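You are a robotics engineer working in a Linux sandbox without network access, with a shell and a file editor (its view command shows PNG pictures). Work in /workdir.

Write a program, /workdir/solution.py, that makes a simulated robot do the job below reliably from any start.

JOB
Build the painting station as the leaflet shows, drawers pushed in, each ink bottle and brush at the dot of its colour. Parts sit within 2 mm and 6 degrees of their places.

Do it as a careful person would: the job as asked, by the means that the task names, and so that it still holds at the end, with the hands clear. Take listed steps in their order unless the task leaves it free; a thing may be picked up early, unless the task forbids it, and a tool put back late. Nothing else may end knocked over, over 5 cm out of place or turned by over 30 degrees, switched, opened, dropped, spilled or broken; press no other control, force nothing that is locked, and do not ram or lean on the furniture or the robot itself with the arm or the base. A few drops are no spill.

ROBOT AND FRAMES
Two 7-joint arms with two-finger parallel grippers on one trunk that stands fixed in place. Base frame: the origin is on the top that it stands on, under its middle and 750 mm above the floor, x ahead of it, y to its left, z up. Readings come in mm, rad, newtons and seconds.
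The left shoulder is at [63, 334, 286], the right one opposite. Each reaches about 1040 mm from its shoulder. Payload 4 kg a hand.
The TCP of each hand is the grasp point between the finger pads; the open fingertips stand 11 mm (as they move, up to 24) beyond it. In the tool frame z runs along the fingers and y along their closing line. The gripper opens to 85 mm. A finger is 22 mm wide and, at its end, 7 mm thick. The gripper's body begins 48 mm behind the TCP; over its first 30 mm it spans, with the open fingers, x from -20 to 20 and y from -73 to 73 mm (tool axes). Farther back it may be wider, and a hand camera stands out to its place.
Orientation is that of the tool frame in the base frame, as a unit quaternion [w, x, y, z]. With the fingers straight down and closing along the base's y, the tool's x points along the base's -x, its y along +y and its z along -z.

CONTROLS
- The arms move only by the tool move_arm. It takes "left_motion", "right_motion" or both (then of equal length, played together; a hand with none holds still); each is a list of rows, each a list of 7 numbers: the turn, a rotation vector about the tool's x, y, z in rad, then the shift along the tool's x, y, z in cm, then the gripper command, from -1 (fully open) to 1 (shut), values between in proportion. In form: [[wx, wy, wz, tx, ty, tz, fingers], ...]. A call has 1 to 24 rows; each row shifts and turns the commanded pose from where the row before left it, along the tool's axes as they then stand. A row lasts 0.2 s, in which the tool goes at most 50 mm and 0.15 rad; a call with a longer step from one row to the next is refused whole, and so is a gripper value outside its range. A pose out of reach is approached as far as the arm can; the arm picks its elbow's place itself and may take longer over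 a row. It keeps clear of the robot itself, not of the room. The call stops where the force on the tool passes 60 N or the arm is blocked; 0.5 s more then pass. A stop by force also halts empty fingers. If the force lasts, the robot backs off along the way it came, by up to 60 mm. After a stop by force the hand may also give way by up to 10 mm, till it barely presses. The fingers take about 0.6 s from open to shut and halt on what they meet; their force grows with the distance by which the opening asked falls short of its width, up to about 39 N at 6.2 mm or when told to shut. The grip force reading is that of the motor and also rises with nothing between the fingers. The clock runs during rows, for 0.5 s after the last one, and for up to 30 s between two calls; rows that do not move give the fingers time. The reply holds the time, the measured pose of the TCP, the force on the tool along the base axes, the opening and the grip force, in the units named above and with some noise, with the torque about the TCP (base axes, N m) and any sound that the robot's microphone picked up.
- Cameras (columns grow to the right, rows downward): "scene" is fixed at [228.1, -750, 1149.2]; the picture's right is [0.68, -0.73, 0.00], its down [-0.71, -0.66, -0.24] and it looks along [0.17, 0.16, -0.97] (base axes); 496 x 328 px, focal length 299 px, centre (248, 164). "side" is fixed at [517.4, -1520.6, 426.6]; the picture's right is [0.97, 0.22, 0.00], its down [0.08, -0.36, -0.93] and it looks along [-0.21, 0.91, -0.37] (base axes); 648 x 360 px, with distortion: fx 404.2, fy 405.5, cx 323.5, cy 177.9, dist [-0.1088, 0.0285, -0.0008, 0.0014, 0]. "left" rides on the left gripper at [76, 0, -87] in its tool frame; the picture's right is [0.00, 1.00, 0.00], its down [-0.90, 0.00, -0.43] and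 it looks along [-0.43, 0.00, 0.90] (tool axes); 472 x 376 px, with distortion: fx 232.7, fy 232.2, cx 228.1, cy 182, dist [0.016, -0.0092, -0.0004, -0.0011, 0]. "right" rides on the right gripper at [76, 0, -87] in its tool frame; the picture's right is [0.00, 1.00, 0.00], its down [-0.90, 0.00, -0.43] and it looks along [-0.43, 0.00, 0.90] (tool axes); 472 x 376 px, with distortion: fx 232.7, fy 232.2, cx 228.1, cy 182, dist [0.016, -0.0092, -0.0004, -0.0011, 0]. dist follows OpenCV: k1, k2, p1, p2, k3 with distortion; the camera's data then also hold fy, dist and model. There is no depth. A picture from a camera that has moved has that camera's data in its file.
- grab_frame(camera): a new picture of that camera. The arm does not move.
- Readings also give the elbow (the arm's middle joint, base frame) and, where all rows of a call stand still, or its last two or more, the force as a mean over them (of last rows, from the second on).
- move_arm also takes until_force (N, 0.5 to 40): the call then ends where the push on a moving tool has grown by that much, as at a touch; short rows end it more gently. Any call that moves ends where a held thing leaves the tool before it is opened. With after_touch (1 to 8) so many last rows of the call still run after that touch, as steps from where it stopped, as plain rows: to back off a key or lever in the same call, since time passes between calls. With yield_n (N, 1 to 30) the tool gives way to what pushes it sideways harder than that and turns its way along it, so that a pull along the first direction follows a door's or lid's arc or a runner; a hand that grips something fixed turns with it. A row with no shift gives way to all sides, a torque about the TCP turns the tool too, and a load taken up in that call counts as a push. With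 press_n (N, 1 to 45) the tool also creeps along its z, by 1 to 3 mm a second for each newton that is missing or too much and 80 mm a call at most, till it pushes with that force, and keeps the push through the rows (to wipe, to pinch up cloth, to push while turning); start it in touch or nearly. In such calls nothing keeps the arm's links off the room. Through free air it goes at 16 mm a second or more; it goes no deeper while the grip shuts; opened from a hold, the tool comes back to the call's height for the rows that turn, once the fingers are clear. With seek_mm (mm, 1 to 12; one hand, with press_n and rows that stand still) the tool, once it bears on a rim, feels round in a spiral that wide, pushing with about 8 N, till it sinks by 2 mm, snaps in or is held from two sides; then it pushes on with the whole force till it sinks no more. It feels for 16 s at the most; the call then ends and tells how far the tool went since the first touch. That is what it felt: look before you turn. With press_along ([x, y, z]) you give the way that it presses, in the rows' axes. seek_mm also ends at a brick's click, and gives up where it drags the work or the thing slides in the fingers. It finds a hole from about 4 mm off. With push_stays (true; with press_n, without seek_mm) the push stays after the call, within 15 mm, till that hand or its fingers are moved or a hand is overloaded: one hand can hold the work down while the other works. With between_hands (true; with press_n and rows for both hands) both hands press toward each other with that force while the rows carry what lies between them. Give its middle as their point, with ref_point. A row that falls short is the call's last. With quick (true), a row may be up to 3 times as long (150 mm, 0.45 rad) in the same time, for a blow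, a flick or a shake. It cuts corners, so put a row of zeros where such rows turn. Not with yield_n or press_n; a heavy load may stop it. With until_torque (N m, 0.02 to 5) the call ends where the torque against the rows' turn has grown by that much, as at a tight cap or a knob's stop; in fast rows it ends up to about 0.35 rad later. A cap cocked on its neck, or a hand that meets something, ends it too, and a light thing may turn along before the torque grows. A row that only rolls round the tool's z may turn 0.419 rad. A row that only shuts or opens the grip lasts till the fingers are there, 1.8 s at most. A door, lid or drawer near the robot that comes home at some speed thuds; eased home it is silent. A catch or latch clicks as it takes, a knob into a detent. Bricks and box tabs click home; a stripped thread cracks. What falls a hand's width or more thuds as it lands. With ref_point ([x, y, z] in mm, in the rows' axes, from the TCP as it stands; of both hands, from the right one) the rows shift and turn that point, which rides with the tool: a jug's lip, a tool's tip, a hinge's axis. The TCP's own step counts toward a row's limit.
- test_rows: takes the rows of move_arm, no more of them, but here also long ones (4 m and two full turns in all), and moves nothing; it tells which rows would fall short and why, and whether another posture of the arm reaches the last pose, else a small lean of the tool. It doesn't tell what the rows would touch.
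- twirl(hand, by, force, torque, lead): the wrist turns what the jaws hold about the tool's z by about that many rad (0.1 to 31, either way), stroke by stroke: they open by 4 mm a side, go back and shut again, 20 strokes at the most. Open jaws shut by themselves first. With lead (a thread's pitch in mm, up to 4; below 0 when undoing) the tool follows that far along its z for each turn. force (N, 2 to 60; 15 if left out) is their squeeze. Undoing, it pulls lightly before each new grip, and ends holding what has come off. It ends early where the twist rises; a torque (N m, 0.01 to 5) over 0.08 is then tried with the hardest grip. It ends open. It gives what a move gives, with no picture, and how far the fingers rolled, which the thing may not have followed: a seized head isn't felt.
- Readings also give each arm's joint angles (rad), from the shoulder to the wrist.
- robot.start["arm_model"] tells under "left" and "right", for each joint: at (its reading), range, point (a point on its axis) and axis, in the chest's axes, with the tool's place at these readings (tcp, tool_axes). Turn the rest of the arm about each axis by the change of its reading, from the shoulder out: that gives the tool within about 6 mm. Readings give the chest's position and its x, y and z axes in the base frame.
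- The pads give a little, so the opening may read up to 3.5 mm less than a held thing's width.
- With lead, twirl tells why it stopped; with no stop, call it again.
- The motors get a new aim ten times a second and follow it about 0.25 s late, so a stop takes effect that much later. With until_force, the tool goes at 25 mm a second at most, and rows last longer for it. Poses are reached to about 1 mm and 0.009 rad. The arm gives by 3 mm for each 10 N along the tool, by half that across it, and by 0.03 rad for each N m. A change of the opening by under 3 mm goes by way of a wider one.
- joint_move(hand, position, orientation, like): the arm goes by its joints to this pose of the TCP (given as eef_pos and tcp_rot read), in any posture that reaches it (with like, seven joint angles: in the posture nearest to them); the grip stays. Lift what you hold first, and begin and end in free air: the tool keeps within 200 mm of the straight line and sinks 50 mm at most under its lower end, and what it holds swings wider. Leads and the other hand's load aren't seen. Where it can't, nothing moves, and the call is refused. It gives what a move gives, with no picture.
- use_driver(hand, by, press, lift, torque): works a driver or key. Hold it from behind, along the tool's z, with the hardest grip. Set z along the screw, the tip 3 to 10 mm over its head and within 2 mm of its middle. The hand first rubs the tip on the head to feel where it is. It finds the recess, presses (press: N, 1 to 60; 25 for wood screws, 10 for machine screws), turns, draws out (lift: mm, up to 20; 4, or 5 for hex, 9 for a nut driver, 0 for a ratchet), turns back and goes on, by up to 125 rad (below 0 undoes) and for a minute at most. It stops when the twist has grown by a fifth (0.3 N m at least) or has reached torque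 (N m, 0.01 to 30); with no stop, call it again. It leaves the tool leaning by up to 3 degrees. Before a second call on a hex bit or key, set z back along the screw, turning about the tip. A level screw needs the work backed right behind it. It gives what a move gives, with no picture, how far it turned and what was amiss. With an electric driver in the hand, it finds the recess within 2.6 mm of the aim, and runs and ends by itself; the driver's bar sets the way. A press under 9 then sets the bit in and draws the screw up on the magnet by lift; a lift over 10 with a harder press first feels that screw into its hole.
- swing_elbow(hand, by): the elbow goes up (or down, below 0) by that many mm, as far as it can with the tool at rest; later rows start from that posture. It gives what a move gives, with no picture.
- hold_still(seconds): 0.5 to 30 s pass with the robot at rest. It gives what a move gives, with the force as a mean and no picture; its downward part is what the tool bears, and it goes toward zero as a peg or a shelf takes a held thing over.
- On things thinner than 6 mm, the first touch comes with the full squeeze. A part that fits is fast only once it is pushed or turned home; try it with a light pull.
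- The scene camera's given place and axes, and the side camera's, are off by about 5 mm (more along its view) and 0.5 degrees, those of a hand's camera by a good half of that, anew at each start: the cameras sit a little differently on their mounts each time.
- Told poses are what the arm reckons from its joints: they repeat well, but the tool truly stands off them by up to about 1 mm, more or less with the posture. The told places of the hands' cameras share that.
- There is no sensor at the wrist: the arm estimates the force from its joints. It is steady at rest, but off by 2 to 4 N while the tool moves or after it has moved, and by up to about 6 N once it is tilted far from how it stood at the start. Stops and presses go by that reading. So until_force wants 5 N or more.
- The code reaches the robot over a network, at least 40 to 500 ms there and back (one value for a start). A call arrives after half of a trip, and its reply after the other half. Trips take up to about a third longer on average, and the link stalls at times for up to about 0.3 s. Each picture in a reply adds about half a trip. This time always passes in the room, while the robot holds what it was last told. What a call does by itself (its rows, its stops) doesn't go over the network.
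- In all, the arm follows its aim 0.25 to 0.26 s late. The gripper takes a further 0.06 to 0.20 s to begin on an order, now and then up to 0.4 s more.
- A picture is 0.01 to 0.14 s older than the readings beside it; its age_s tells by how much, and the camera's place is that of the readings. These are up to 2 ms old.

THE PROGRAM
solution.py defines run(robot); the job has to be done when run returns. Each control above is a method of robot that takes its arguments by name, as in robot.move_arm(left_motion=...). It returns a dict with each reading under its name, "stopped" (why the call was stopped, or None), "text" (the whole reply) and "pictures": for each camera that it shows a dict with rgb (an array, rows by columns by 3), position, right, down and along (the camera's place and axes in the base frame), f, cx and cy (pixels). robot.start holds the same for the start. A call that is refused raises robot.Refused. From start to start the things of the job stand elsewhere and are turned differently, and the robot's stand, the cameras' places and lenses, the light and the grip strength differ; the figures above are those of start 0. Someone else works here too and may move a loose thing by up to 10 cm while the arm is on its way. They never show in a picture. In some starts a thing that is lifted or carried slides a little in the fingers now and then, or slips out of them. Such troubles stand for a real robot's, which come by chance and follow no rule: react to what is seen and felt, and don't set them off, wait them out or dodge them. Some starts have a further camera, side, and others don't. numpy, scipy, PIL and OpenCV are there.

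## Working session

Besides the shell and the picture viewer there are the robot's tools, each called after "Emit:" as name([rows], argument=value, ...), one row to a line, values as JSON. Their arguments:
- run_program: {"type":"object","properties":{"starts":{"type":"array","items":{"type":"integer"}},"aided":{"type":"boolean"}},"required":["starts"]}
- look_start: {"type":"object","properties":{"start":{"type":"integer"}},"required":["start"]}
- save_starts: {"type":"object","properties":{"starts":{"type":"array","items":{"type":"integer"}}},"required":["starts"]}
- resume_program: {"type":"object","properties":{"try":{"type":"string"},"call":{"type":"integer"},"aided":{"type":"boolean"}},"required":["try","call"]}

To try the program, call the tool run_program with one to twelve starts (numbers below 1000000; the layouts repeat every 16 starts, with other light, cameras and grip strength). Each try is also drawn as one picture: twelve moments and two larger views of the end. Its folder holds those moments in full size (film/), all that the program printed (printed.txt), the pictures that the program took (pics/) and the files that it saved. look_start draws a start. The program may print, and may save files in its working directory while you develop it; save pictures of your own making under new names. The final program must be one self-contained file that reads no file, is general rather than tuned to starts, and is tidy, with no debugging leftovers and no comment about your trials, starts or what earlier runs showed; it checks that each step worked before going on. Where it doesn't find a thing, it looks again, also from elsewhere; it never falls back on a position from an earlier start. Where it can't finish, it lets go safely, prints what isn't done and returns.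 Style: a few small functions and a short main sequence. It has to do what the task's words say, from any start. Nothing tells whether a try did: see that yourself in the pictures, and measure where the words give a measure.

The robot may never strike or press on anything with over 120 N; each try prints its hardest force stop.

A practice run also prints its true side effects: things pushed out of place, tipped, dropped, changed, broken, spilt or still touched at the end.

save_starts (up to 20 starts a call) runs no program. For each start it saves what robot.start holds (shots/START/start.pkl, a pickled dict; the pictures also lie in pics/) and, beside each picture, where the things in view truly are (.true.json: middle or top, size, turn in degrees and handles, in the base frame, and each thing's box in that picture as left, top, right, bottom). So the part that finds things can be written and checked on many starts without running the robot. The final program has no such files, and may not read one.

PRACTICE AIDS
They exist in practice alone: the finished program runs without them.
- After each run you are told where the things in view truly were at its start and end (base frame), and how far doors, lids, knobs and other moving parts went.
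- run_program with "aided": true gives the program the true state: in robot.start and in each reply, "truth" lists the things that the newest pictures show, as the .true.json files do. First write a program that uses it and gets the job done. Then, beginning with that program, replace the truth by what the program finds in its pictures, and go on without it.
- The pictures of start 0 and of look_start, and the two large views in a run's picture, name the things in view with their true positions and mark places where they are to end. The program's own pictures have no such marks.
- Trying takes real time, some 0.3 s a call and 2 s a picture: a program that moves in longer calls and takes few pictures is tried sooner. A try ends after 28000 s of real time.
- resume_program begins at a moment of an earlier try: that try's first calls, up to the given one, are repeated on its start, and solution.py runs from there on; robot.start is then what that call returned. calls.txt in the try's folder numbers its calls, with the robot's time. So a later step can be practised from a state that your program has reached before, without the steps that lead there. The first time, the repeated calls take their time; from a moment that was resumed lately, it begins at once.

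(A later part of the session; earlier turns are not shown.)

```bash
cd /workdir; cat src/a_geometry.py src/b_parts.py
```

```text
"""Builds the painting station with the right arm and its hand camera.

Lengths are in mm and angles in degrees; a pose is a 4 x 4 matrix in the robot's base frame.
The station's own axes run along it (x), to its back (y) and up (z).
"""
import collections
import contextlib
import functools
import itertools

import cv2
import numpy as np
from numpy.linalg import inv, norm
from scipy.spatial import ConvexHull
from scipy.spatial.transform import Rotation

UP = np.array([0., 0., 1.])
UNTURNED = 0, 0, 0


class Trouble(Exception):
    """A step did not work."""


# ---------------------------------------------------------------- geometry

def pose(place=(0, 0, 0), turn=UNTURNED):
    """The pose with this place and rotation vector."""
    result = np.eye(4)
    result[:3, :3] = cv2.Rodrigues(np.radians(np.array(turn, float)))[0]
    result[:3, 3] = place
    return result


def first(pair):
    return pair[0]


def second(pair):
    return pair[1]


def spin(angle):
    return pose(turn=(0, 0, angle))


def tilt(angle):
    return pose(turn=(0, angle, 0))


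def raised(at, by):
    return pose(UP * by) @ at


def carry(at, points):
    """Where points that are given in a pose's own axes lie."""
    return np.asarray(points) @ at[:3, :3].T + at[:3, 3]


def turn_of(at):
    return Rotation.from_matrix(at[:3, :3]).as_rotvec(degrees=True)


def unit(vectors):
    return vectors / np.maximum(norm(vectors, axis=-1, keepdims=True), 1e-9)


def angle(a, b):
    return np.degrees(np.arccos(np.clip(np.dot(a, b), -1, 1)))


def tip_over(a, b):
    """The shortest rotation that takes the direction a to b."""
    return pose(turn=unit(np.cross(a, b)) * angle(a, b))


def box(xs, ys, zs):
    return np.array(list(itertools.product(xs, ys, zs)), float)


def slabs(*levels):
    """Corners of a solid from its (length, width, height) cross-sections."""
    return np.vstack([box((-x / 2, x / 2), (-y / 2, y / 2), [z]) for x, y, z in levels])


def ring(x, y, z, diameter):
    around = np.radians(np.arange(0, 360, 15))
    return np.c_[np.cos(around), np.sin(around), 0 * around] * diameter * .502 + (x, y, z)


def lathe(*levels):
    """Corners of a round solid from its (diameter, height) cross-sections."""
    return np.vstack([ring(0, 0, z, diameter) for diameter, z in levels])


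def oblong(x, y, z, length, width):
    return slabs((length, width, z))[[0, 1, 3, 2]] + (x, y, 0)


def line(a, b, spacing):
    """Points spread along the line from a to b."""
    count = max(1, round(norm(np.subtract(b, a)) / spacing))
    return np.linspace(a, b, 2 * count + 1)[1::2]


def skin(solids, spacing):
    """Points spread over the faces of these solids."""
    points = []
    for solid in solids:
        for a, b, c in solid[ConvexHull(solid).simplices]:
            n = int(max(norm(b - a), norm(c - a), norm(c - b)) / spacing) + 1
            points += [a + (b - a) * i / n + (c - a) * j / n for i in range(n + 1) for j in range(n + 1 - i)]
    return np.array(points)[np.unique(np.round(np.array(points) / spacing * 2), axis=0, return_index=True)[1]]


class Shape:
    """Convex solids with loops marked on top, underneath or round them, and spots of known colour.

    `floor` is the height at which things rest on or in it; `falls` are the turns in which it rests when not upright.
    """

    def __init__(self, solids, top=(), under=(), bands=(), colours=(), spacing=2.5, round=False, floor=None,
                 falls=((0, 90, 0),)):
        self.solids, self.round, self.floor, self.rests = solids, round, floor, (UNTURNED, *falls)
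        self.corners = np.vstack(solids)
        self.middle = (self.corners.min(0) + self.corners.max(0)) / 2
        self.radius = norm(self.corners - self.middle, axis=1).max()
        self.flips = [pose(self.middle, turn) @ pose(-self.middle) for turn in np.eye(3) * 180]
        self.colours = [(colour, np.array(spot, float)) for colour, spots in colours for spot in spots]
        self.patches = [k for k, (_, spots) in enumerate(colours) for _ in spots]
        hulls = [ConvexHull(solid) for solid in solids]
        self.planes = [np.unique(hull.equations.round(4), axis=0) for hull in hulls]
        edges = [edge for hull in hulls for edge in self.edges_of(hull)]
        for loops, face in ((top, UP), (under, -UP), (bands, None)):
            for a, b in (pair for loop in loops for pair in zip(loop, np.roll(loop, 1, 0))):
                normal = unit((a + b) * (1, 1, 0)) if face is None else face
                edges.append((a, b, normal, normal))
        rows = np.array([(point, unit(b - a), left, right)
                         for a, b, left, right in edges for point in line(a, b, spacing)])
        joined = sum((rows[:, 0] @ p[:, :3].T + p[:, 3]).max(1) < .05 for p in self.planes) > 1
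        self.points, self.tangents, self.left, self.right = rows[~joined].transpose(1, 0, 2)
        bend = (self.left * self.right).sum(1)
        self.crisp = (bend < .35) | (bend > .99999)

    def skin(self):
        return skin(self.solids, 6)

    @staticmethod
    def edges_of(hull):
        normals = hull.equations[:, :3]
        for face, k in itertools.product(range(len(normals)), range(3)):
            other = hull.neighbors[face, k]
            if other > face and normals[face] @ normals[other] < .9999:
                yield (*hull.points[np.delete(hull.simplices[face], k)], normals[face], normals[other])

    def rolls(self, at):
        """Whether it is a round thing on its side."""
        return self.round and abs(at[2, 2]) < .7

    def holds(self, points, margin):
        return np.any([(points @ p[:, :3].T + p[:, 3]).max(1) < margin for p in self.planes], 0)

    def hides(self, at, eye, points):
        """Which points this shape covers when it stands at the pose `at` and is seen from `eye`."""
        back = inv(at)
        start, rays = carry(back, eye), carry(back, points) - carry(back, eye)
        covered = np.zeros(len(points), bool)
        near = norm(np.cross(unit(rays), self.middle - start), axis=1) < self.radius
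        for planes in self.planes if near.any() else ():
            slope = rays[near] @ planes[:, :3].T
            cut = -(planes[:, :3] @ start + planes[:, 3] + .1) / np.where(slope == 0, 1e-9, slope)
            enter, leave = np.where(slope < 0, cut, 0).max(1), np.where(slope < 0, 1, cut).min(1)
            covered[near] |= enter < np.minimum(leave, 1)
        return covered

    def outline(self, at, eye):
        """Indices of the edge points that show from `eye`, and which of them lie on the silhouette."""
        sight = carry(inv(at), eye) - self.points
        left, right = (self.left * sight).sum(1) > 0, (self.right * sight).sum(1) > 0
        shown = np.flatnonzero((left != right) | (left & self.crisp))
        shown = shown[~self.hides(at, eye, carry(at, self.points[shown]))]
        return shown, (left != right)[shown]


# ---------------------------------------------------------------- the parts and the hand

INKS = {'yellow': -41, 'orange': -17, 'purple': 17, 'teal': 41}
BRUSHES = {'red': -16, 'blue': 16}
SLOTS = (-112, -54, 4)
POSTS = (30, 114)
ENDS_AND_TOP = (0, 90, 0), (0, -90, 0), (0, 180, 0)


def axis(low, high, spacing=8):
    return line((0, 0, low), (0, 0, high), spacing)


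def bottle_shape(ink):
    return Shape([lathe((19.5, 0), (20.8, 1.2), (20.8, 42.5), (19.6, 46.8)),
                  lathe((19.6, 46.8), (18.2, 61), (12.5, 64.6)), lathe((12.5, 64.6), (9.7, 70), (7.3, 71.3))],
                 bands=[ring(0, 0, z, 20.8) for z in (18, 32.2)],
                 colours=[(ink, box((-5, 5), (-5, 5), (40, 49, 58)))], round=True)


def brush_shape(colour):
    return Shape([lathe((2.6, 0), (4.7, 3.2), (6.8, 35), (8.1, 75), (8.1, 92), (5.2, 143.1)),
                  lathe((5.2, 143.1), (6.6, 149.3), (.8, 162))], bands=[ring(0, 0, 119.1, 6.7), ring(0, 0, 143.1, 5.4)],
                 colours=[(colour, axis(36, 114)), (colour, axis(6, 30))], round=True)


def holder_shape(length, width, height, floor):
    return Shape([slabs((length, width, 0), (length, width, height))], spacing=4, floor=floor, falls=(),
                 colours=[('grey', box(np.linspace(-.3, .3, 4) * length, (-.3 * width, .3 * width), [height]))])


BASE = Shape([slabs((252, 104, 0), (252, 104, 16)), box((-116, 8), (45.4, 49), (16, 23.6))],
             [oblong(x, 16, 16, 6.7, 56.7) for x in SLOTS] + [ring(x, 30, 16, 14.7) for x in POSTS]
             + [ring(72 + x, 30, 16, 8.5) for x in BRUSHES.values()] + [ring(72, -22, 16, 39.4)],
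             colours=[('wood', box((-100, -50, 0, 35, 110), (-40, -20), [16]))], spacing=4, floor=16)
UPRIGHT = Shape([slabs((4.5, 54.5, 0), (6, 56, 1.5), (6, 56, 43)), slabs((6, 20, 43), (6, 20, 52.5), (3.5, 17.5, 54))],
                colours=[('walnut', box([0], (-20, -7, 7, 20), (16, 28, 40)))])
DECK = Shape([slabs((132, 56, 0), (132, 56, 12))],
             [oblong(x, 0, 12, 6.8, 20.6) for x in (-58, 0, 58)]
             + [loop for x in INKS.values() for loop in (ring(x, 5, 12, 21.5), ring(x, -18, 12, 12))],
             [oblong(x, 0, 0, 6.8, 20.6) for x in (-58, 0, 58)],
             colours=[(ink, [(x, -18, 12)]) for ink, x in INKS.items()] + [('wood', box((-56, 56), (-19, 19), [9]))],
             floor=12, falls=ENDS_AND_TOP)
DRAWER = Shape([np.vstack([box((-25.5, 25.5), (-28, 24.5), (0, 30)), box((-23.5, 23.5), [28.4], (0, 30))]),
                carry(pose((0, -28, 15), (90, 0, 0)), lathe((13, 7), (13, 15)))], [oblong(0, -1.2, 30, 45.2, 45.6)],
               colours=[('wood', box((-12, 12), [25], [30])), ('walnut', line((0, -37, 15), (0, -41, 15), 2))],
               falls=(*ENDS_AND_TOP, (-90, 0, 0)))
POST = Shape([lathe((12.6, 0), (14, 1.3), (14, 56)), lathe((9, 56), (9, 65.1), (5.7, 68))],
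             colours=[('walnut', box((-3, 3), (-3, 3), (8, 22, 36, 50)))], round=True)
RAIL = Shape([slabs((104, 32, 0), (104, 32, 10))],
             [ring(x, 0, 10, 9.6) for x in (-42, -16, 16, 42)]
             + [ring(x, y, 10, 8) for x in BRUSHES.values() for y in (-10.5, 10.5)],
             [ring(x, 0, 0, 9.6) for x in (-42, -16, 16, 42)],
             colours=[(colour, box([x], (-10.5, 10.5), [10])) for colour, x in BRUSHES.items()]
             + [('wood', box((-30, 30), (-8, 8), [8]))], falls=ENDS_AND_TOP)
POT = Shape([lathe((36.6, 0), (38, 1.6), (38, 40))], [ring(0, 0, 40, 34)],
            colours=[('grey', box((-9, 9), (-9, 9), (12, 32)))], round=True)
RACK = holder_shape(120, 68, 14, 4)
BLOCK = holder_shape(78, 30, 34, 2)
COLUMN = Shape([lathe((116, 0), (116, 380))], spacing=100)
STAND_SLOPE = .55
STAND = Shape([box((-x - 4, -x), (-500, 500), (0, x / STAND_SLOPE + 4)) for x in range(0, 160, 2)], spacing=500)


def fingertip(opening):
    """How far the fingertips stand beyond the TCP."""
    return np.sqrt(57 ** 2 - (opening / 2 - 5.5) ** 2) - 32.4


def fingers(opening):
    """The solids of the two fingers, their links and the palm, in the tool frame."""
    y, z = opening / 2, fingertip(opening)
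    pad = np.vstack([box((-11, 11), (y, y + 7.5), [z]), box((-11, 11), (y, y + 12.5), (z - 6, z - 37))])
    link = np.vstack([box((-14, 14), (y + 1, y + 14), [z - 37]), box((-14, 14), [y + 32], [z - 44]),
                      box((-19, 19), (5, 68), [-80])])
    return [pad, link, pad * (1, -1, 1), link * (1, -1, 1), slabs((30, 44, -48), (30, 84, -85))]


HAND_BODY = [slabs((40, 140, -80), (76, 80, -102), (92, 92, -160), (92, 92, -340)),
             box((-57, -32), (-19, 19), (-84, -122)), box((62, 102), (-17, 17), (-84, -117))]


OPEN_TO_TAKE, OPEN_TO_LEAVE = 14, 8


def grips(width, depth, points, turns=(0,)):
    """Ways to take a part: its width, how deep in the jaws the pads' aim lies, and that aim as a pose in the part."""
    return [(width, depth, pose(point) @ spin(turn) @ tilt(180)) for point in points for turn in turns]


def end_grips(length, xs=(0,), y=0):
    """Ways to take a part by its top and its underside, where it lies on its side."""
    return [(length, 8, pose((x, y, length / 2), (90, 0, 0))) for x in xs]


def along(*xs, z):
    return [(x, 0, z) for x in xs]


def up(*heights):
    return [(0, 0, z) for z in heights]


# For each kind of part the usual grips, and spare ones for when it has fallen awkwardly.
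GRIPS = {'upright': (grips(56, 11, up(35)),
                     grips(56, 8, up(10, 22)) + grips(6, 6, [(0, 12, 27)], [90]) + end_grips(54)),
         'deck': (grips(56, 7, along(0, -25, 25, z=8), (0, 180)),
                  grips(56, 7, along(-50, 50, z=6)) + end_grips(12, (-29, 29))),
         'drawer': (grips(51, 11, [(0, -16, 21)], (90, -90)) + grips(71.4, 9, [(0, -7.3, 15)], (0, 180)),
                    grips(51, 8, [(0, 12, 15)], [90]) + grips(13, 4, [(0, -39, 15)], [90]) + end_grips(30, (-20, 20))),
         'post': (grips(14, 14, up(44)) + end_grips(68), grips(14, 7, up(10, 27))),
         'rail': (grips(32, 6, along(0, -20, 20, z=7), (0, 180)),
                  grips(32, 6, along(-40, 40, z=5)) + end_grips(10, (-29, 29))),
         'pot': (grips(38, 11, up(29)) + end_grips(40), grips(38, 11, up(11))),
         'bottle': (grips(20.4, 10, up(32)) + end_grips(71), grips(20.4, 7, up(10)) + grips(18.6, 7, up(54))),
         'brush': (grips(8, 12, up(94, 55)),
                   grips(8, 4, up(75)) + grips(7, 4, up(25, 40, 110, 125)) + grips(5.5, 4, up(8, 138)))}


class Thing:
    """Something on the table; a part also has a goal on the station, into which it sinks by so much."""

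    def __init__(self, name, shape, goal=(0, 0, 0), sink=0):
        self.name, self.shape, self.goal, self.sink = name, shape, pose(goal), sink
        self.grips, self.spare_grips = GRIPS.get(name.split()[-1], ([], []))
        self.turns = [spin(turn) for turn in range(0, 360, 15 if shape.round else 180 if shape is UPRIGHT else 360)]
        self.slender = 'brush' in name
        self.rests = [pose(turn=turn) for turn in shape.rests[self.slender:]]
        self.at, self.fitted = None, False


def leaflet():
    """The parts in the order in which the leaflet fits them."""
    return [*(Thing('upright', UPRIGHT, (x, 16, 4), 12) for x in SLOTS),
            Thing('deck', DECK, (-54, 16, 47), 11),
            *(Thing('drawer', DRAWER, (x, 16.6, 16)) for x in (-83, -25)),
            *(Thing('post', POST, (x, 30, 4), 12) for x in POSTS),
            Thing('rail', RAIL, (72, 30, 60), 12),
            Thing('water pot', POT, (72, -22, 10), 6),
            *(Thing(f'{ink} bottle', bottle_shape(ink), (x - 54, 21, 51), 8) for ink, x in INKS.items()),
            *(Thing(f'{colour} brush', brush_shape(colour), (72 + x, 30, 8), 62) for colour, x in BRUSHES.items())]
```

```bash
cd /workdir; cat src/c_vision.py src/d_find.py
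```

```text
# ---------------------------------------------------------------- measuring in pictures

def camera_pose(picture):
    axes = np.array([picture['right'], picture['down'], picture['along']], float).T
    return pose(picture['position'], Rotation.from_matrix(axes).as_rotvec(degrees=True))


class Camera:
    """Where the hand camera sits on the tool: as the robot tells it, and as measured."""

    def __init__(self, tool, picture):
        self.told = inv(tool) @ camera_pose(picture)
        self.mount = self.told
        self.mat = np.array([.08, .2, .12])

    @property
    def dark(self):
        """The brightness below which differences are mostly grain."""
        return .06 * float(self.mat[1])


class View:
    """One picture of the hand camera, in linear light."""

    def __init__(self, camera, picture, opening):
        self.camera, self.picture = camera, picture
        self.tool = camera_pose(picture) @ inv(camera.told)
        self.image = (np.asarray(picture['rgb'], np.float32) / 255) ** 2.2
        self.free = np.zeros(self.image.shape[:2], np.float32)
        self.free[4:-4, 4:-4] = 1
        for solid in fingers(opening):
            corners = Shape([solid], spacing=6).points
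            pixels = self.project(carry(self.tool, corners))
            cv2.fillConvexPoly(self.free, cv2.convexHull(pixels[pixels[:, 0] > -900].round().astype(np.int32)), 0)
        self.free = cv2.erode(self.free, np.ones((3, 3)))

    @property
    def eye(self):
        return self.tool @ self.camera.mount

    def project(self, points):
        """Pixels of these points; those far outside the field of view get -999."""
        lens = self.picture
        k1, k2, p1, p2, k3 = lens.get('dist', [0] * 5)
        local = carry(inv(self.eye), points)
        x, y = (local[..., k] / np.maximum(local[..., 2], 1) for k in (0, 1))
        r = x * x + y * y
        bulge = 1 + r * (k1 + r * (k2 + r * k3))
        u = lens['f'] * (x * bulge + 2 * p1 * x * y + p2 * (r + 2 * x * x)) + lens['cx']
        v = lens.get('fy', lens['f']) * (y * bulge + 2 * p2 * x * y + p1 * (r + 2 * y * y)) + lens['cy']
        return np.where((r < 3.5)[..., None], np.stack([u, v], -1), -999)

    def shows(self, points, others):
        """Which points lie in the picture, covered neither by the fingers nor by one of the others."""
        shown = sample(self.free, self.project(points)) > .99
        for other, there in others:
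            if shown.any():
                shown[shown] = ~other.hides(there, self.eye[:3, 3], points[shown])
        return shown


def sample(image, pixels):
    grid = np.asarray(pixels, np.float32)
    if grid.size == 0:
        return np.zeros(grid.shape[:-1] + image.shape[2:], np.float32)
    values = cv2.remap(image, grid.reshape(len(grid), -1, 2), None, cv2.INTER_LINEAR)
    return values.reshape(grid.shape[:-1] + image.shape[2:])


class Edges:
    """The edge points of a shape that a view shows, each paired with an edge in the picture."""

    def __init__(self, view, shape, at, others, reach):
        shown, rim = shape.outline(at, view.eye[:3, 3])
        points = carry(at, shape.points[shown])
        keep = view.shows(points, others)
        shown, rim, points = shown[keep], rim[keep], points[keep]
        pixels = view.project(points)
        along = view.project(points + shape.tangents[shown] @ at[:3, :3].T) - pixels
        outward = view.project(points + (shape.left + shape.right)[shown] @ at[:3, :3].T) - pixels
        self.view, self.points, self.lengths = view, shape.points[shown], norm(along, axis=1)
        self.normals = unit(along)[:, ::-1] * (1, -1)
        self.outward = np.sign((outward * self.normals).sum(1)) * rim
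        offsets, self.weights = self.search(pixels, unit(along), reach)
        self.found = pixels + self.normals * offsets[:, None]

    def search(self, pixels, along, reach):
        """For each pixel the offset to a near and clear change of colour across the edge, and its weight."""
        steps = np.arange(-reach - 1, reach + 1.1, .5)
        grid = pixels[:, None] + self.normals[:, None] * steps[:, None]
        profile = sum(sample(self.view.image, grid + along[:, None] * side) for side in (-1, 0, 1)) / 3
        change, dark = profile[:, 2:] - profile[:, :-2], self.view.camera.dark
        slope = norm(change / (profile.mean(1, keepdims=True) + dark), axis=2)
        contrast = norm(change / (profile[:, 1:-1] + dark), axis=2)[:, 1:-1]
        before, here, after = slope[:, :-2], slope[:, 1:-1], slope[:, 2:]
        offsets = steps[2:-2] + .25 * (before - after) / np.minimum(before - 2 * here + after, -1e-9)
        weights = np.clip((contrast - .08) / .2, 0, 1) * (here >= before) * (here > after)
        best = (weights * np.minimum(contrast, .8) * np.exp(-2 * (steps[2:-2] / reach) ** 2)).argmax(1)
        rows = np.arange(len(best))
        return np.clip(offsets[rows, best], -reach, reach), weights[rows, best]

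    def misses(self, at):
        return ((self.view.project(carry(at, self.points)) - self.found) * self.normals).sum(1)

    def hits(self, at):
        return np.sqrt(self.weights) * np.exp(-.5 * self.misses(at) ** 2)


def agreement(shape, at, views, others=()):
    """The share of the shape's visible edges that the pictures confirm."""
    hits = np.concatenate([Edges(view, shape, at, others, 2).hits(at) for view in views])
    return hits.sum() / (len(hits) + 6)


def adjust(pair_edges, misses, spread, reach, x=None):
    """Robust least squares for numbers x of the given spread, pairing the edges anew as they come closer."""
    spread = np.array(spread, float)
    x = np.zeros(len(spread)) if x is None else x
    for size in np.maximum(reach * np.array([1, .7, .5, .3, .2, 0]), 2).round():
        edges = pair_edges(x, size)
        weights, miss = np.concatenate([e.weights for e in edges]), misses(x, edges)
        slopes = np.stack([(misses(x + nudge, edges) - miss) / .01 for nudge in np.eye(len(x)) * .01], 1)
        step = 0 * x
        for scale in np.array([.6, .4, .25, .25]) * size:
            trust = slopes.T * weights / (1 + ((miss + slopes @ step) / scale) ** 2) / (.3 * size) ** 2
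            step = -np.linalg.solve(trust @ slopes + np.diag(spread ** -2), trust @ miss + x / spread ** 2)
        x = x + step
    return x


def fit(shape, start, views, spread, others=(), reach=6, pivot=None, guess=(0,) * 6):
    """Moves a shape onto its edges; `spread` is how far it may well be off, along and about the axes of `pivot`."""
    pivot = pose(carry(start, shape.middle)) if pivot is None else pivot

    def moved(x):
        return pivot @ pose(x[:3], x[3:6]) @ inv(pivot) @ start

    def misses(x, edges):
        return np.concatenate([e.misses(moved(x)) + e.outward * x[6] for e in edges])

    return moved(adjust(lambda x, size: [Edges(view, shape, moved(x), others, size) for view in views],
                        misses, (*spread, .25), reach, np.array([*guess, 0.])))


def calibrate(camera, views, base):
    """Measures the camera's mount from views of the base that differ by a roll of the wrist."""
    def moved(x):
        camera.mount = camera.told @ pose(x[:3], x[3:6])
        return pose((*x[6:8], 0)) @ base @ pose(turn=x[8:])

    def misses(x, edges):
        at = moved(x)
        return np.concatenate([e.misses(at) for e in edges])

    return moved(adjust(lambda x, size: [Edges(view, BASE, moved(x), (), size) for view in views],
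                        misses, (2, 2, 4, .2, .2, .2, 10, 10, .3, .3, 3), 14))


# ---------------------------------------------------------------- finding things

# The range of each colour in log(R/G), log(B/G) and log G, taken relative to the green mat.
COLOURS = {'mat': ((-.3, .3), (-.2, .2), (-2.5, 1)), 'grey': ((.85, 1.1), (.18, .6), (-2, 1.5)),
           'wood': ((.8, 1.45), (-.45, 0), (.2, 2.5)), 'walnut': ((1.4, 1.9), (-.65, 0), (-4.2, -.4)),
           'yellow': ((.8, 1.55), (-9, -1), (-.6, 2.5)), 'orange': ((1.95, 3), (-9, -.55), (-1.6, 1.5)),
           'purple': ((1.4, 2.1), (1.4, 2.6), (-4, 1)), 'teal': ((-9, -.4), (.3, .7), (-3, 2)),
           'red': ((2.45, 9), (-.5, .45), (-5, -.3)), 'blue': ((-.7, 1), (1, 1.8), (-4, .5))}
TABLE, MAT = 0, 9
SURE, CERTAIN = .72, .83


def mat_colour(views):
    pixels = np.concatenate([view.image[view.free > 0] for view in views])
    red, green, blue = pixels.T
    on_mat = (green > 1.5 * red) & (green > 1.2 * blue) & (green > .02)
    if on_mat.mean() < .02:
        raise Trouble('the mat is not in view')
    return np.median(pixels[on_mat], 0)


def likeness(view, pixels, colour):
    """From 0 to 1, how like the colour these pixel values are."""
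    red, green, blue = np.moveaxis(np.log((pixels + 1e-3) / view.camera.mat), -1, 0)
    tints = zip((red - green, blue - green, green), COLOURS[colour], (.14, .14, .3))
    return np.exp(-.5 * sum(((tint - tint.clip(*span)) / scale) ** 2 for tint, span, scale in tints))


def colour_match(shape, at, views, others=()):
    """How well the shape's coloured patches show; on a round thing the worst counts, which tells its ends apart."""
    spots, values = np.array([spot for _, spot in shape.colours]), collections.defaultdict(list)
    for view in views:
        facing = (spots[:, 2] < shape.corners[:, 2].max()) | (carry(inv(at), view.eye[:3, 3])[2] > spots[:, 2])
        pixels = sample(view.image, view.project(carry(at, spots)))
        for k in np.flatnonzero(facing & view.shows(carry(at, spots), others)):
            values[shape.patches[k]].append(likeness(view, pixels[k], shape.colours[k][0]))
    matches = sorted(map(np.mean, values.values()))[:1 if shape.round else None]
    return sum(matches) / (len(matches) + .05)


def rest_on(shape, turned, height):
    """The pose in which a shape, so turned and with its middle over the origin, rests at this height."""
    return pose((*-carry(turned, shape.middle)[:2], height - carry(turned, shape.corners)[:, 2].min())) @ turned


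def floors(place, things):
    """The heights at which something over this place may rest, among these things."""
    heights = [TABLE]
    for shape, at in things:
        outside = (np.abs(carry(inv(at), place)) - shape.corners.max(0))[:2].max()
        if shape.floor and outside < 8:
            heights = [at[2, 3] + shape.floor] + (heights if outside > -8 else [])
    return heights


def levelled(shape, at, things, lean=4, gap=5.5):
    """The pose set flat on each surface within that gap under the thing; none if it leans by more."""
    up = at[:3, np.abs(at[2, :3]).argmax()]
    up = up * np.sign(up[2])
    if shape.rolls(at):
        up = unit(UP - at[:3, 2] * at[2, 2])
    middle = pose(carry(at, shape.middle))
    flat = middle @ tip_over(up, UP) @ inv(middle) @ at
    foot = carry(flat, shape.corners)[:, 2].min()
    heights = floors(middle[:3, 3], things) if angle(up, UP) < lean else []
    return [raised(flat, z - foot) for z in heights if abs(z - foot) < gap]


def score(shape, at, views, others):
    """From 0 to 1, how well the edges and colours in the views bear out this pose."""
    return agreement(shape, at, views, others) * min(1, .25 + 1.25 * colour_match(shape, at, views, others))


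def locate(shape, guess, views, others, mat, off=3, reach=3):
    """The pose of a resting thing near the guess, flat if that explains the views as well, and its score."""
    views = [view for view in views if view.shows(carry(guess, shape.points[::8]), ()).any()]
    if not views:
        return guess, 0
    free = fit(shape, guess, views, (off, off, 3, 8, 8, 2 * off), others, 1.7 * reach)
    starts = [(at, wide * reach) for at in levelled(shape, guess, [mat, *others]) for wide in (1, 2)]
    starts += [(at, 3) for at in levelled(shape, free, [mat, *others])]
    spread = off, off, .02 if shape.rolls(guess) else .4, .2, .2, 2 * off
    flats = [fit(shape, at, views, spread, others, size) for at, size in starts]
    best = max(((at, score(shape, at, views, others)) for at in flats), key=second, default=(free, 0))
    points = carry(free, shape.corners)
    sunk = points[:, 2].min() < -2 or mat[0].holds(carry(inv(mat[1]), points), -2).any()
    value = score(shape, free, views, others) - .15 * sunk
    leaning = not levelled(shape, free, [], gap=np.inf)
    return (free, value) if value > best[1] + (.05 if leaning else .2) else best


def relocate(shape, guess, views, others, mat):
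    """Like locate; in doubt it also tries the thing shifted, leaning and reversed, and a lying rod moved lengthwise."""
    def improved(found, guesses):
        return max([found, *(locate(shape, start, views, others, mat) for start in guesses)], key=second)

    at, value = locate(shape, guess, views, others, mat)
    if value <= SURE:
        middle = pose(carry(guess, shape.middle))
        level = levelled(shape, guess, [mat, *others], 45, 20)[:1] or [guess]
        moves = [middle @ spin(way) @ move @ spin(-way) @ inv(middle)
                 for way in range(0, 360, 60) for move in (pose((7, 0, 0)), pose((0, 0, 3), (0, 18, 0)))]
        at, value = improved((at, value), [move @ level[0] for move in moves] + [at @ flip for flip in shape.flips])
    shifts = (-18, -12, -6, 6, 12, 18) if shape.rolls(at) else ()
    return improved((at, value), [at @ pose(UP * shift) for shift in shifts])


def shares_seen(shape, at, views, others):
    """How much of the shape each view shows, the most first."""
    return sorted((view.shows(carry(at, shape.points[::4]), others).mean() for view in views), reverse=True)


def clashes(shape, at, others):
    """Whether the core of a shape at this pose would lie inside one of the others."""
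    core = carry(at, shape.middle + .35 * (shape.points[::4] - shape.middle))
    return any(other.holds(carry(inv(there), core), 1.5).mean() > .3 for other, there in others)


def remembered(method):
    """Makes an object work out each result of this method only once."""
    def recall(owner, *key):
        if (method, key) not in owner.known:
            owner.known[method, key] = method(owner, *key)
        return owner.known[method, key]
    return recall


class Chart:
    """What several views show of a stretch of the table, mapped onto level planes."""
    CELL = 3

    def __init__(self, views, xs, ys):
        self.views = views
        self.grid = np.mgrid[xs[0]:xs[1]:self.CELL, ys[0]:ys[1]:self.CELL, 0:1.][..., 0].transpose(1, 2, 0)
        self.known = {}

    @remembered
    def tints(self, colour):
        """For each view, from 0 to 255, how like the colour its pixels are."""
        return [np.uint8(255.4 * likeness(view, cv2.GaussianBlur(view.image, (0, 0), .6), colour))
                for view in self.views]

    def coloured(self, height, colour):
        pixels = [view.project(self.grid + UP * height) for view in self.views]
        return self.merged(pixels, map(sample, self.tints(colour), pixels)) / 255

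    def merged(self, pixels, maps):
        """The mean of the views' maps, each counted where its view shows the plane."""
        seen = [sample(view.free, there) for view, there in zip(self.views, pixels)]
        return sum(weight * values for weight, values in zip(seen, maps)) / (sum(seen) + .3)

    @remembered
    def spots(self, height, colour):
        """How far the colour stands out from its surroundings."""
        plane = self.coloured(height, colour)
        return plane - .9 * cv2.blur(plane, (21, 21))

    @remembered
    def edges(self, height):
        """Edge strength times the cosine and the sine of twice the edge's direction."""
        fine, maps = cv2.resize(self.grid, None, fx=2, fy=2) + UP * height, []
        for view in self.views:
            flat = np.log(sample(view.image, view.project(fine)) + view.camera.dark)
            dx, dy = (cv2.Sobel(flat, -1, *order, scale=.25) for order in ((0, 1), (1, 0)))
            field = np.stack([(dy * dy - dx * dx).sum(2), -2 * (dx * dy).sum(2)], -1)
            field /= (dx * dx + dy * dy).sum(2, keepdims=True) + .06
            maps.append(cv2.resize(cv2.GaussianBlur(field, (0, 0), .8), self.grid.shape[1::-1]).transpose(2, 0, 1))
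        return np.ascontiguousarray(self.merged([view.project(self.grid + UP * height) for view in self.views], maps))

    def find_mat(self):
        """The shape and the pose of the mat."""
        green = (self.coloured(MAT, 'mat') > .5).astype(np.uint8)
        green = cv2.morphologyEx(green, cv2.MORPH_OPEN, np.ones((5, 5)))
        middle, sides, yaw = cv2.minAreaRect(self.grid[green > 0, :2].astype(np.float32))
        return holder_shape(*np.add(sides, self.CELL), MAT, MAT), pose((*middle, 0)) @ spin(yaw)

    def add(self, total, values, point, weight):
        """Adds to each cell the value that lies at the offset `point` from it."""
        (i, j), (rows, columns) = np.round(point[:2] / self.CELL).astype(int), total.shape
        total[max(0, -i):rows - max(0, i), max(0, -j):columns - max(0, j)] += \
            np.float32(weight) * values[max(0, i):rows - max(0, -i), max(0, j):columns - max(0, -j)]

    @remembered
    def votes(self, shape, turn, height):
        """Votes for the poses in which the shape, so turned and at this height, best explains edges and colours."""
        at = rest_on(shape, pose(turn=turn), height)
        shown = shape.outline(at, UP * 900)[0]
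        shown = shown[np.abs(shape.tangents[shown] @ at[2, :3]) < .75]
        shown = shown[np.linspace(0, len(shown) - 1, min(len(shown), 48)).astype(int)]
        size = norm(carry(at, shape.corners)[:, :2], axis=1).max()
        share = min(.6, size / 50)
        yaws = np.linspace(0, 360, 1 if shape.round and turn == UNTURNED else int(size * 1.3), endpoint=False)
        totals = np.zeros((len(yaws), *self.grid.shape[:2]), np.float32)
        for yaw, total in zip(yaws, totals):
            turned = spin(yaw) @ at
            for point, (x, y, _) in zip(carry(turned, shape.points[shown]), shape.tangents[shown] @ turned[:3, :3].T):
                for values, weight in zip(self.edges(3 * round(point[2] / 3)), (x * x - y * y, 2 * x * y)):
                    self.add(total, values, point, weight * share / len(shown))
            for colour, spot in shape.colours:
                point = carry(turned, spot)
                self.add(total, self.spots(3 * round(point[2] / 3), colour), point, (1 - share) / len(shape.colours))
        best = cv2.GaussianBlur(totals.max(0), (0, 0), .3 if share > .3 else 1.2)
        peaks = sorted(zip(*np.nonzero(best == cv2.dilate(best, np.ones((7, 7))))), key=lambda cell: -best[cell])
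        return [(best[cell], pose(self.grid[cell]) @ spin(yaws[totals[:, cell[0], cell[1]].argmax()]) @ at)
                for cell in peaks[:40]]

    def find_base(self, mat):
        """Roughly where the base is; each view is judged alone, as they need not agree before calibration."""
        guesses = [at @ spin(turn) for _, at in self.votes(BASE, UNTURNED, MAT)[:2] for turn in (0, 180)]
        fits = [[locate(BASE, at, [view], [], mat, 6, 5) for view in self.views] for at in guesses]
        return max(max(fits, key=lambda row: sum(value for _, value in row)), key=second)[0]


class Search:
    """Looks on a chart for a thing of this shape that is none of the others; `at` is the best pose so far."""

    def __init__(self, chart, shape, others, mat, ground):
        self.chart, self.shape, self.others, self.mat, self.ground = chart, shape, others, mat, ground
        self.at, self.value = None, .5

    def possible(self, at, play):
        """Whether the thing could rest so, give or take that play."""
        shape, (mat, there) = self.shape, self.mat
        middle, low = carry(at, shape.middle), carry(at, shape.corners)[:, 2].min() < MAT / 2
        beyond = (np.abs(carry(inv(there), middle)) - mat.corners.max(0))[:2].max()
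        return (middle[0] < carry(there, mat.corners)[:, 0].max() + 22 and (beyond > -shape.radius / 2 or not low)
                and self.ground.bears(shape, at, play) and not clashes(shape, at, self.others))

    def refined(self, method, guess):
        """The pose that the method finds from the guess, and its score; one that is mostly hidden counts for less."""
        at, value = method(self.shape, guess, self.chart.views, self.others, self.mat)
        return at, value * min(1, .35 + np.mean(shares_seen(self.shape, at, self.chart.views, self.others)[:2]))

    def consider(self, guesses, handicap=0):
        """Refines the guesses and keeps the best if it beats the pose so far."""
        tries = []
        for guess in guesses:
            at, value = self.refined(locate, guess)
            tries.append((value, at) if self.possible(at, 5) else (.7 * value, guess))
            if tries[-1][0] > CERTAIN:
                break
        for _, guess in sorted(tries, key=first)[:-3:-1]:
            at, value = self.refined(relocate, guess)
            if value > self.value + handicap and self.possible(at, 5):
                self.value, self.at, handicap = value, at, 0
            if self.value > SURE:
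                break

    def guesses(self, turn, heights, count):
        votes = sorted((vote for z in heights for vote in self.chart.votes(self.shape, turn, z)), key=first)
        return itertools.islice((at for _, at in votes[::-1] if self.possible(at, 9)), count)

    def on_table(self):
        """Tries the ways in which the thing rests on a level surface."""
        for turn in self.shape.rests:
            usual = self.shape.round or turn == UNTURNED
            if self.value < (CERTAIN if usual else SURE):
                guesses = self.guesses(turn, (TABLE, MAT + 2), 16 if self.at is None else 6)
                self.consider(guesses, 0 if usual else .15)

    def anywhere(self):
        """Tries it at all heights and leaning in all ways, as it may lie after a fall."""
        steps = np.arange(-180, 180, 22.5)
        turns = [(0, step, 0) for step in steps if step >= 0 or not self.shape.round]
        if not self.shape.round:
            turns += [(step, 0, 0) for step in steps] + [tuple(90 * spin(step)[:3, 0]) for step in steps]
        guesses = [at for turn in turns for at in self.guesses(turn, range(6, 80, 17), 4)]
        guesses.sort(key=lambda at: -score(self.shape, at, self.chart.views, self.others))
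        self.consider(guesses[:24])
```

```bash
cd /workdir/dev; cat hook.py; cat t56.py; cat t55.py; ls ../tries 2>/dev/null | tail -30 || ls ..
```

```text
# ================= dev hook
import pickle as _p, time as _t, sys as _s, traceback as _tb, builtins as _b, os as _os
np.set_printoptions(precision=2, suppress=True, linewidth=200)
_S = dict(n=0, bench=None, calls=0, time=0, truth=None, last=None)
_LOG = open('log.txt', 'w')
def print(*a):
    _b.print('[%d %ds c%d]' % (_S['n'], _S['time'], _S['calls']), *a, file=_LOG, flush=True)
class _Robot:
    def __init__(s, r): s.r, s.start, s.Refused = r, r.start, r.Refused
    def __getattr__(s, name):
        def call(**k):
            o = getattr(s.r, name)(**k); _S['calls'] += 1; _S['time'] = o.get('time', _S['time']); _S['truth'] = o.get('truth', _S['truth'])
            if name != 'grab_frame':
                _S['last'] = {a: b for a, b in o.items() if a != 'pictures'}
                if name != 'move_arm': print('     ', name, np.degrees(o['right_joint angles']).round())
                if o.get('stopped') and 'until_force' not in k and 'seek_mm' not in k: print('      stopped:', o['stopped'])
                for l in o['text'].split('\n'):
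                    if any(w in l.lower() for w in ('sound', 'heard', 'short', 'thud', 'click')): print('      text:', l[:150])
            return o
        return call
def _state(b):
    return dict(at=[t.at for t in b.things], fitted=[t.fitted for t in b.things], held=None if b.held is None else b.things.index(b.held), hold=b.hold, held_width=b.held_width,
                mat=None if b.mat is None else (b.mat[0].corners.max(0), b.mat[1]), told=b.arm.camera.told, mount=b.arm.camera.mount, green=b.arm.camera.mat,
                width=b.arm.width, opening=b.arm.opening, shoulder=b.arm.shoulder, calls=_S['calls'], angles=b.arm.angles)
_look = Arm.look
def _logged_look(self):
    v = _look(self); f = _s._getframe(1)
    tag = f.f_code.co_name + ('<' + f.f_back.f_code.co_name)
    _p.dump(dict(picture=v.picture, state=_state(_S['bench']), tag=tag, truth=_S['truth'], last=_S['last']), open('v%03d.pkl' % _S['n'], 'wb')); _S['n'] += 1
    return v
Arm.look = _logged_look
_init = Bench.__init__
def _logged_init(self, robot): _init(self, robot); _S['bench'] = self
Bench.__init__ = _logged_init
_plan = Builder.plan
def _logged_plan(self, part, *a):
    m = _plan(self, part, *a)
    if m.tool is not None and _s._getframe(1).f_locals.get('value', 0) > .5: print('   plan', part.name, part.at[:3, 3].round(1), 'score %.2f cost %.1f tilt %.0f/%.0f' % (_s._getframe(1).f_locals['value'], m.cost, angle(m.tool[:3, 2], -UP), -1 if m.target is None else angle((m.target @ inv(m.hold))[:3, 2], -UP)))
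    return m
Builder.plan = _logged_plan
_fh = Bench.fit_hold
def _logged_fh(self, view, spread, *a, **k):
    h = self.hold; r = _fh(self, view, spread, *a, **k)
    if spread is not SLIPPED:
        d = r @ inv(h); d[:3, 3] = r[:3, 3] - h[:3, 3]
        print('   hold', d[:3, 3].round(2), turn_of(d).round(1), 'agree %.2f' % agreement(self.held.shape, view.tool @ r, [view], self.others(self.held)))
    return r
Bench.fit_hold = _logged_fh
_mg = Bench.measure_goal
def _logged_mg(self, part, *views):
    g0 = self.base.at @ part.goal; g = _mg(self, part, *views); d = inv(g0) @ g
    print('   goal', d[:3, 3].round(2), turn_of(d).round(1), 'agree %.2f' % agreement(BASE, self.base.at, views, self.others(self.base))); return g
Bench.measure_goal = _logged_mg
def _wrap(cls, name, before=None, after=None):
    f = getattr(cls, name)
    def g(self, *a, **k):
        if before: before(self, *a, **k)
        r = f(self, *a, **k)
        if after: r2 = after(self, r, *a, **k); r = r if r2 is None else r2
        return r
    setattr(cls, name, g)
_wrap(Builder, 'fit_part', lambda s, p: p.fitted or print(p.name))
_wrap(Builder, 'inspect', lambda s: print('inspect'))
_wrap(Builder, 'put_away', lambda s: print('   put: away'))
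def _th(s, v): _S['h'] = s.hold
def _th2(s, r, v):
    d = s.hold @ inv(_S['h'])
    if rows_between(_S['h'], s.hold) > .2: print('   slid:', (carry(d, [0, 0, 12]) - [0, 0, 12]).round(1), turn_of(d).round(1), 'agree %.2f' % agreement(s.held.shape, v.tool @ s.hold, [v], s.others(s.held)))
_wrap(Bench, 'track_hold', _th, _th2)
_wrap(Builder, 'is_home', after=lambda s, r, t: print('   seat', (inv(t) @ s.place_of(s.held))[:3, 3].round(2), turn_of(inv(t) @ s.place_of(s.held)).round(1), bool(s.arm.stopped)))
_wrap(Arm, 'feel_in', after=lambda s, r: print('   feel:', s.stopped, '|', [l for l in _S['last']['text'].split('\n') if not l.startswith(('left_', 'right_', 'time', 'chest'))]))
def _sits(s, r, p, v):
    off = inv(s.base.at @ p.goal) @ p.at
    print('   sits', (carry(off, p.shape.middle) - p.shape.middle).round(2), turn_of(off).round(1), round(agreement(p.shape, p.at, v, s.others(p)), 2), r, p.name if len(v) > 1 else '')
_wrap(Bench, 'sits', after=_sits)
_wrap(Bench, 'search', lambda s, t, near: print('   search:', t.name), lambda s, r, t, near: print('   found:', carry(t.at, t.shape.middle).round(), t.at[:3, 2].round(1), 'err', min([round(norm(x['centre'] - carry(t.at, t.shape.middle))) for x in _S['truth'] or () if all(w in x['name'] for w in t.name.split())], default='?')))
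_wrap(Bench, 'search_base', lambda s: print('   search: base'))
_wrap(Builder, 'set_down', lambda s, at: print('   relay'))
_rng, _biased = np.random.default_rng(1), set()
def _bias(s, r, p, offset, heights):
    if BIAS and p.shape is not DRAWER and id(p) not in _biased:
        _biased.add(id(p)); return r @ spin(_rng.uniform(0, 360)) @ pose((BIAS, 0, 0)) @ pose(turn=(0, 0, 0)) if p.shape.round else pose((*(BIAS * unit(_rng.normal(size=2))), 0)) @ r
_wrap(Builder, 'line_up', after=lambda s, r, p, o, h: _bias(s, r, p, o, h) if not p.shape.round else (lambda t: None if t is None else pose(t[:3, 3] - r[:3, 3]) @ r)(_bias(s, r, p, o, h)))
BIAS = 0
DROP = 0
ONLY = ''
_dropped = set()
_lu = Builder.line_up
def _drop_lu(s, p, offset, heights):
    if DROP and id(p) not in _dropped:
        _dropped.add(id(p)); rng = np.random.default_rng(int(abs(s.base.at[0, 3]) * 1000) + len(_dropped))
        if rng.random() < DROP and ONLY in p.name:
            a = s.arm; go = a.go; f = rng.uniform(.15, 1.1)
            def cut(*poses, **k):
                a.go = go; path = [a.tool]
                for t in poses: path += straight(path[-1], t, k.get('pace', 1))
                n = max(1, min(int(len(path) * f), len(path) - 1)); path = (path + [path[-1]] * 3)[:n + 3]
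                rows = [[*np.radians(turn_of(inv(x) @ y)).tolist(), *((inv(x) @ y)[:3, 3] / 10).tolist(), 1.] for x, y in zip(path, path[1:])]
                for r in rows[-3:]: r[6] = max(-1., 1 - (a.width + 14) / 42.5)
                first = len(rows) % 24
                for part in ([rows[:first]] if first else []) + [rows[k:k + 24] for k in range(first, len(rows), 24)]: a.note(a.robot.move_arm(right_motion=part))
                a.note(a.robot.move_arm(right_motion=[[0] * 6 + rows[-1][6:]] * 3)); a.follow([a.tool] * 4)
                print('   DROP:', p.name, 'f %.2f' % f, a.tool[:3, 3].round()); raise Trouble('dropped')
            a.go = cut
    return _lu(s, p, offset, heights)
_fp, _lost = Builder.fit_part, set()
def _fp2(s, p):
    if not DROP: return _fp(s, p)
    if id(p) in _lost: return
    try: _fp(s, p)
    except Trouble as t:
        print('   GAVE UP:', t); _lost.add(id(p)); s.withdraw()
        if not p.shape.round: raise
Builder.fit_part = _fp2
Builder.line_up = _drop_lu
_run = run
def run(robot):
    t0 = _t.time()
    try: _run(_Robot(robot))
    except Exception: print(_tb.format_exc()); _b.print(_tb.format_exc()[-90:])
    print('end, real', round(_t.time() - t0), 'cpu', round(_t.process_time()))
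from h import *
import re
for run in sys.argv[1:]:
    seats=collections.defaultdict(list); done=set()
    for l in open(rundir(run)+'/log.txt'):
        m=re.match(r'\[(\d+) [^]]*\] ([a-z ]+)$',l.strip())
        if m and not m[2].startswith(' '): cur=m[2]
        m=re.match(r'\[(\d+) .*seat (.*)',l)
        if m and 'brush' in cur: seats[cur].append((int(m[1]),m[2]))
        m=re.match(r'\[(\d+) .*sits \[([^]]*)\] \[([^]]*)\] ([\d.]+) (\w+) ?(.*)',l)
        if not m or 'brush' not in m[6] or cur!='inspect' or m[6].strip() in done or not seats[m[6].strip()]: continue
        name=m[6].strip(); done.add(name)
        n=int(m[1]); b,_,d=restore(run,n-1); p=[x for x in b.parts if x.name==name][0]; b.held=None
        recs=[pickle.load(open(f'{rundir(run)}/v{i:03d}.pkl','rb')) for i in range(n-4,n)]
        views=[View(b.arm.camera,x['picture'],x['state']['width']) for x in recs]
        r=b.sits(p,views); G=b.base.at@p.goal; T=[t for t in recs[0]['truth'] or () if 'mop' in t['name']] if 'red' in name else []
        bb,v,dd=restore(run,seats[name][-1][0]-1); held=bb.place_of(bb.held); G2=bb.base.at@p.goal
        f=lambda at,G:' '.join(str((carry(at,UP*z)-carry(G,UP*z))[:2].round(1)) for z in (0,81))
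        print(run[-8:],name[0],'tilt %2.0f'%angle(v.tool[:3,2],-UP),'x',v.tool[:2,0].round(1),'held',f(held,G2),seats[name][-1][1][-5:],'| final',f(p.at,G),'= %.1f'%norm((carry(p.at,UP*81)-carry(G,UP*81))[:2]),'truth',T and (T[0]['centre']-carry(G,UP*81))[:2].round(1),flush=True)
# replay every recorded `sits` of the brushes (single views and orbits)
from h import *
import re
for run in sys.argv[1:]:
    out=[]
    for l in open(rundir(run)+'/log.txt'):
        m=re.match(r'\[(\d+) [^]]*\] ([a-z ]+)$',l.strip())
        if m and not m[2].startswith(' '): cur=m[2]
        m=re.match(r'\[(\d+) .*sits \[([^]]*)\] \[([^]]*)\] ([\d.]+) (\w+) ?(.*)',l)
        if not m: continue
        name=m[6].strip() or cur
        if 'brush' not in name or len(out)>6: continue
        n=int(m[1]); k=4 if m[6].strip() else 1; b,_,d=restore(run,n-1); p=[x for x in b.parts if x.name==name][0]; b.held=None
        recs=[pickle.load(open(f'{rundir(run)}/v{i:03d}.pkl','rb')) for i in range(n-k,n)]
        views=[View(b.arm.camera,x['picture'],x['state']['width']) for x in recs]
        r=b.sits(p,views); off=inv(b.base.at@p.goal)@p.at
        out.append('%s%d %s>%.2f %.1fmm %.1f° %s%s'%(name[0],k,m[4],agreement(p.shape,p.at,views,b.others(p)),norm(carry(off,p.shape.middle)-p.shape.middle),angle(off[:3,2],UP),str(r)[0],'' if str(r)==m[5] else '!!'))
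    print(run,*out,sep=' | ',flush=True)
```

```bash
cd /workdir; ls; cat dev/h.py | head -60; cat dev/ends.py
```

```text
dev
pics
runs
shots
solution.py
src
start0
tools.py
v
import sys, glob, pickle, types, time, os
import numpy as np, cv2
sys.path.insert(0,'/workdir')
from tools import mont
np.set_printoptions(precision=2,suppress=True,linewidth=170)
def build():
    src=''.join(open(f).read() for f in sorted(glob.glob('/workdir/src/?_*.py')))
    t='/workdir/dev/sol%d.tmp'%os.getpid(); open(t,'w').write(src); os.replace(t,'/workdir/dev/sol.py')
build()
sys.path.insert(0,'/workdir/dev')
from sol import *
import sol
RUNS=sorted(glob.glob('/workdir/runs/012_start*'))+['/workdir/runs/010_start98','/workdir/runs/010_start100','/workdir/runs/011_start96']
def tool_of(o):
    q=o['right_tcp_rot']; return pose(o['right_eef_pos'],Rotation.from_quat([*q[1:],q[0]]).as_rotvec(degrees=True))
def rd(run,i): return pickle.load(open(f'{run}/o{i:03d}.pkl','rb'))
def loadrun(run,ids):
    os_=[rd(run,i) for i in ids]
    st=pickle.load(open('/workdir/shots/1/start.pkl','rb'))
    cam=Camera(tool_of(os_[0]['last']),os_[0]['pictures']['right']) if 'last' in os_[0] else Camera(tool_of(st),st['pictures']['right'])
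    return cam,[View(cam,o['pictures']['right'],o['last']['right_width'] if 'last' in o else 85) for o in os_]
def draw(view,items,s=3,box=None,others=()):
    im=np.ascontiguousarray(np.asarray(view.picture['rgb'])[...,::-1]); im=(255*(im/255)**.75).astype(np.uint8)
    im=cv2.resize(im,None,fx=s,fy=s,interpolation=cv2.INTER_CUBIC)
    m=cv2.resize(view.free,None,fx=s,fy=s,interpolation=cv2.INTER_NEAREST); im[cv2.Canny((m*255).astype(np.uint8),50,100)>0]=(255,128,0)
    for shape,at in items:
        e=Edges(view,shape,at,[o for o in list(items)+list(others) if o[1] is not at],2); px=view.project(carry(at,e.points)); ok=(abs(e.misses(at))<.8)&(e.weights>.1)
        for p,k in zip(px,ok): cv2.circle(im,tuple(int(v) for v in (((p+.5)*s-.5)*16).round()),14 if s>2 else 8,(255,255,255) if k else (0,0,255),-1,16,4)
    if box is not None:
        c=view.project(np.array(box[0],float)); r=box[1]; im=cv2.getRectSubPix(im,(2*r*s,2*r*s),tuple(float(v) for v in (c+.5)*s))
    return im
KIND={'station base':BASE,'station upright':UPRIGHT,'bottle deck':DECK,'little drawer':DRAWER,'rail post':POST,'brush rail':RAIL,'water pot':POT}
for k in INKS: KIND[k+' ink bottle']=bottle_shape(k)
KIND['red mop brush']=brush_shape('red')
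def tpose(t):
    s=KIND[t['name']]; return pose(t['centre'])@spin(t['yaw'])@pose(-s.middle)
class _R: start=pickle.load(open('/workdir/shots/0/start.pkl','rb'))
def rundir(r): return sorted(glob.glob('/workdir/runs/%s*'%r))[-1]
def restore(r,n):
    """-> bench, view, record"""
    d=pickle.load(open(f'{rundir(r)}/v{n:03d}.pkl','rb')); s=d['state']; b=Builder(_R); b.held_width=s.get('held_width',s['width']); cam=b.arm.camera
    cam.told,cam.mount,cam.mat=s['told'],s['mount'],s['green']
    for t,at,f in zip(b.things,s['at'],s['fitted']): t.at,t.fitted=at,f
    b.held=None if s['held'] is None else b.things[s['held']]; b.hold=s['hold']
    if s['mat']: b.mat=(holder_shape(s['mat'][0][0]*2,s['mat'][0][1]*2,9,9),s['mat'][1])
    b.arm.width,b.arm.opening,b.arm.angles=s['width'],s['opening'],s['angles']
    v=View(cam,d['picture'],s['width']); b.arm.tool=v.tool
    return b,v,d
def label(im,t): cv2.putText(im,t,(4,14),0,.5,(0,255,255),1,16); return im
import sys,glob,cv2,numpy as np
run=sys.argv[1]; rows=[]
for d in sorted(glob.glob(f'/workdir/runs/{run}_start*'),key=lambda s:int(s.split('start')[1])):
    p=sorted(glob.glob(d+'/pics/*right.png'))[-4:]
    ims=[cv2.imread(x)[10:270,60:410] for x in (p[0],p[2])] if p else []
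    im=np.hstack(ims); cv2.putText(im,d.split('start')[1],(5,20),0,.7,(255,255,255),2); rows.append(im)
while len(rows)%2: rows.append(0*rows[0])
cv2.imwrite('/workdir/v/a.png',np.vstack([np.hstack(rows[i:i+2]) for i in range(0,len(rows),2)]))
```

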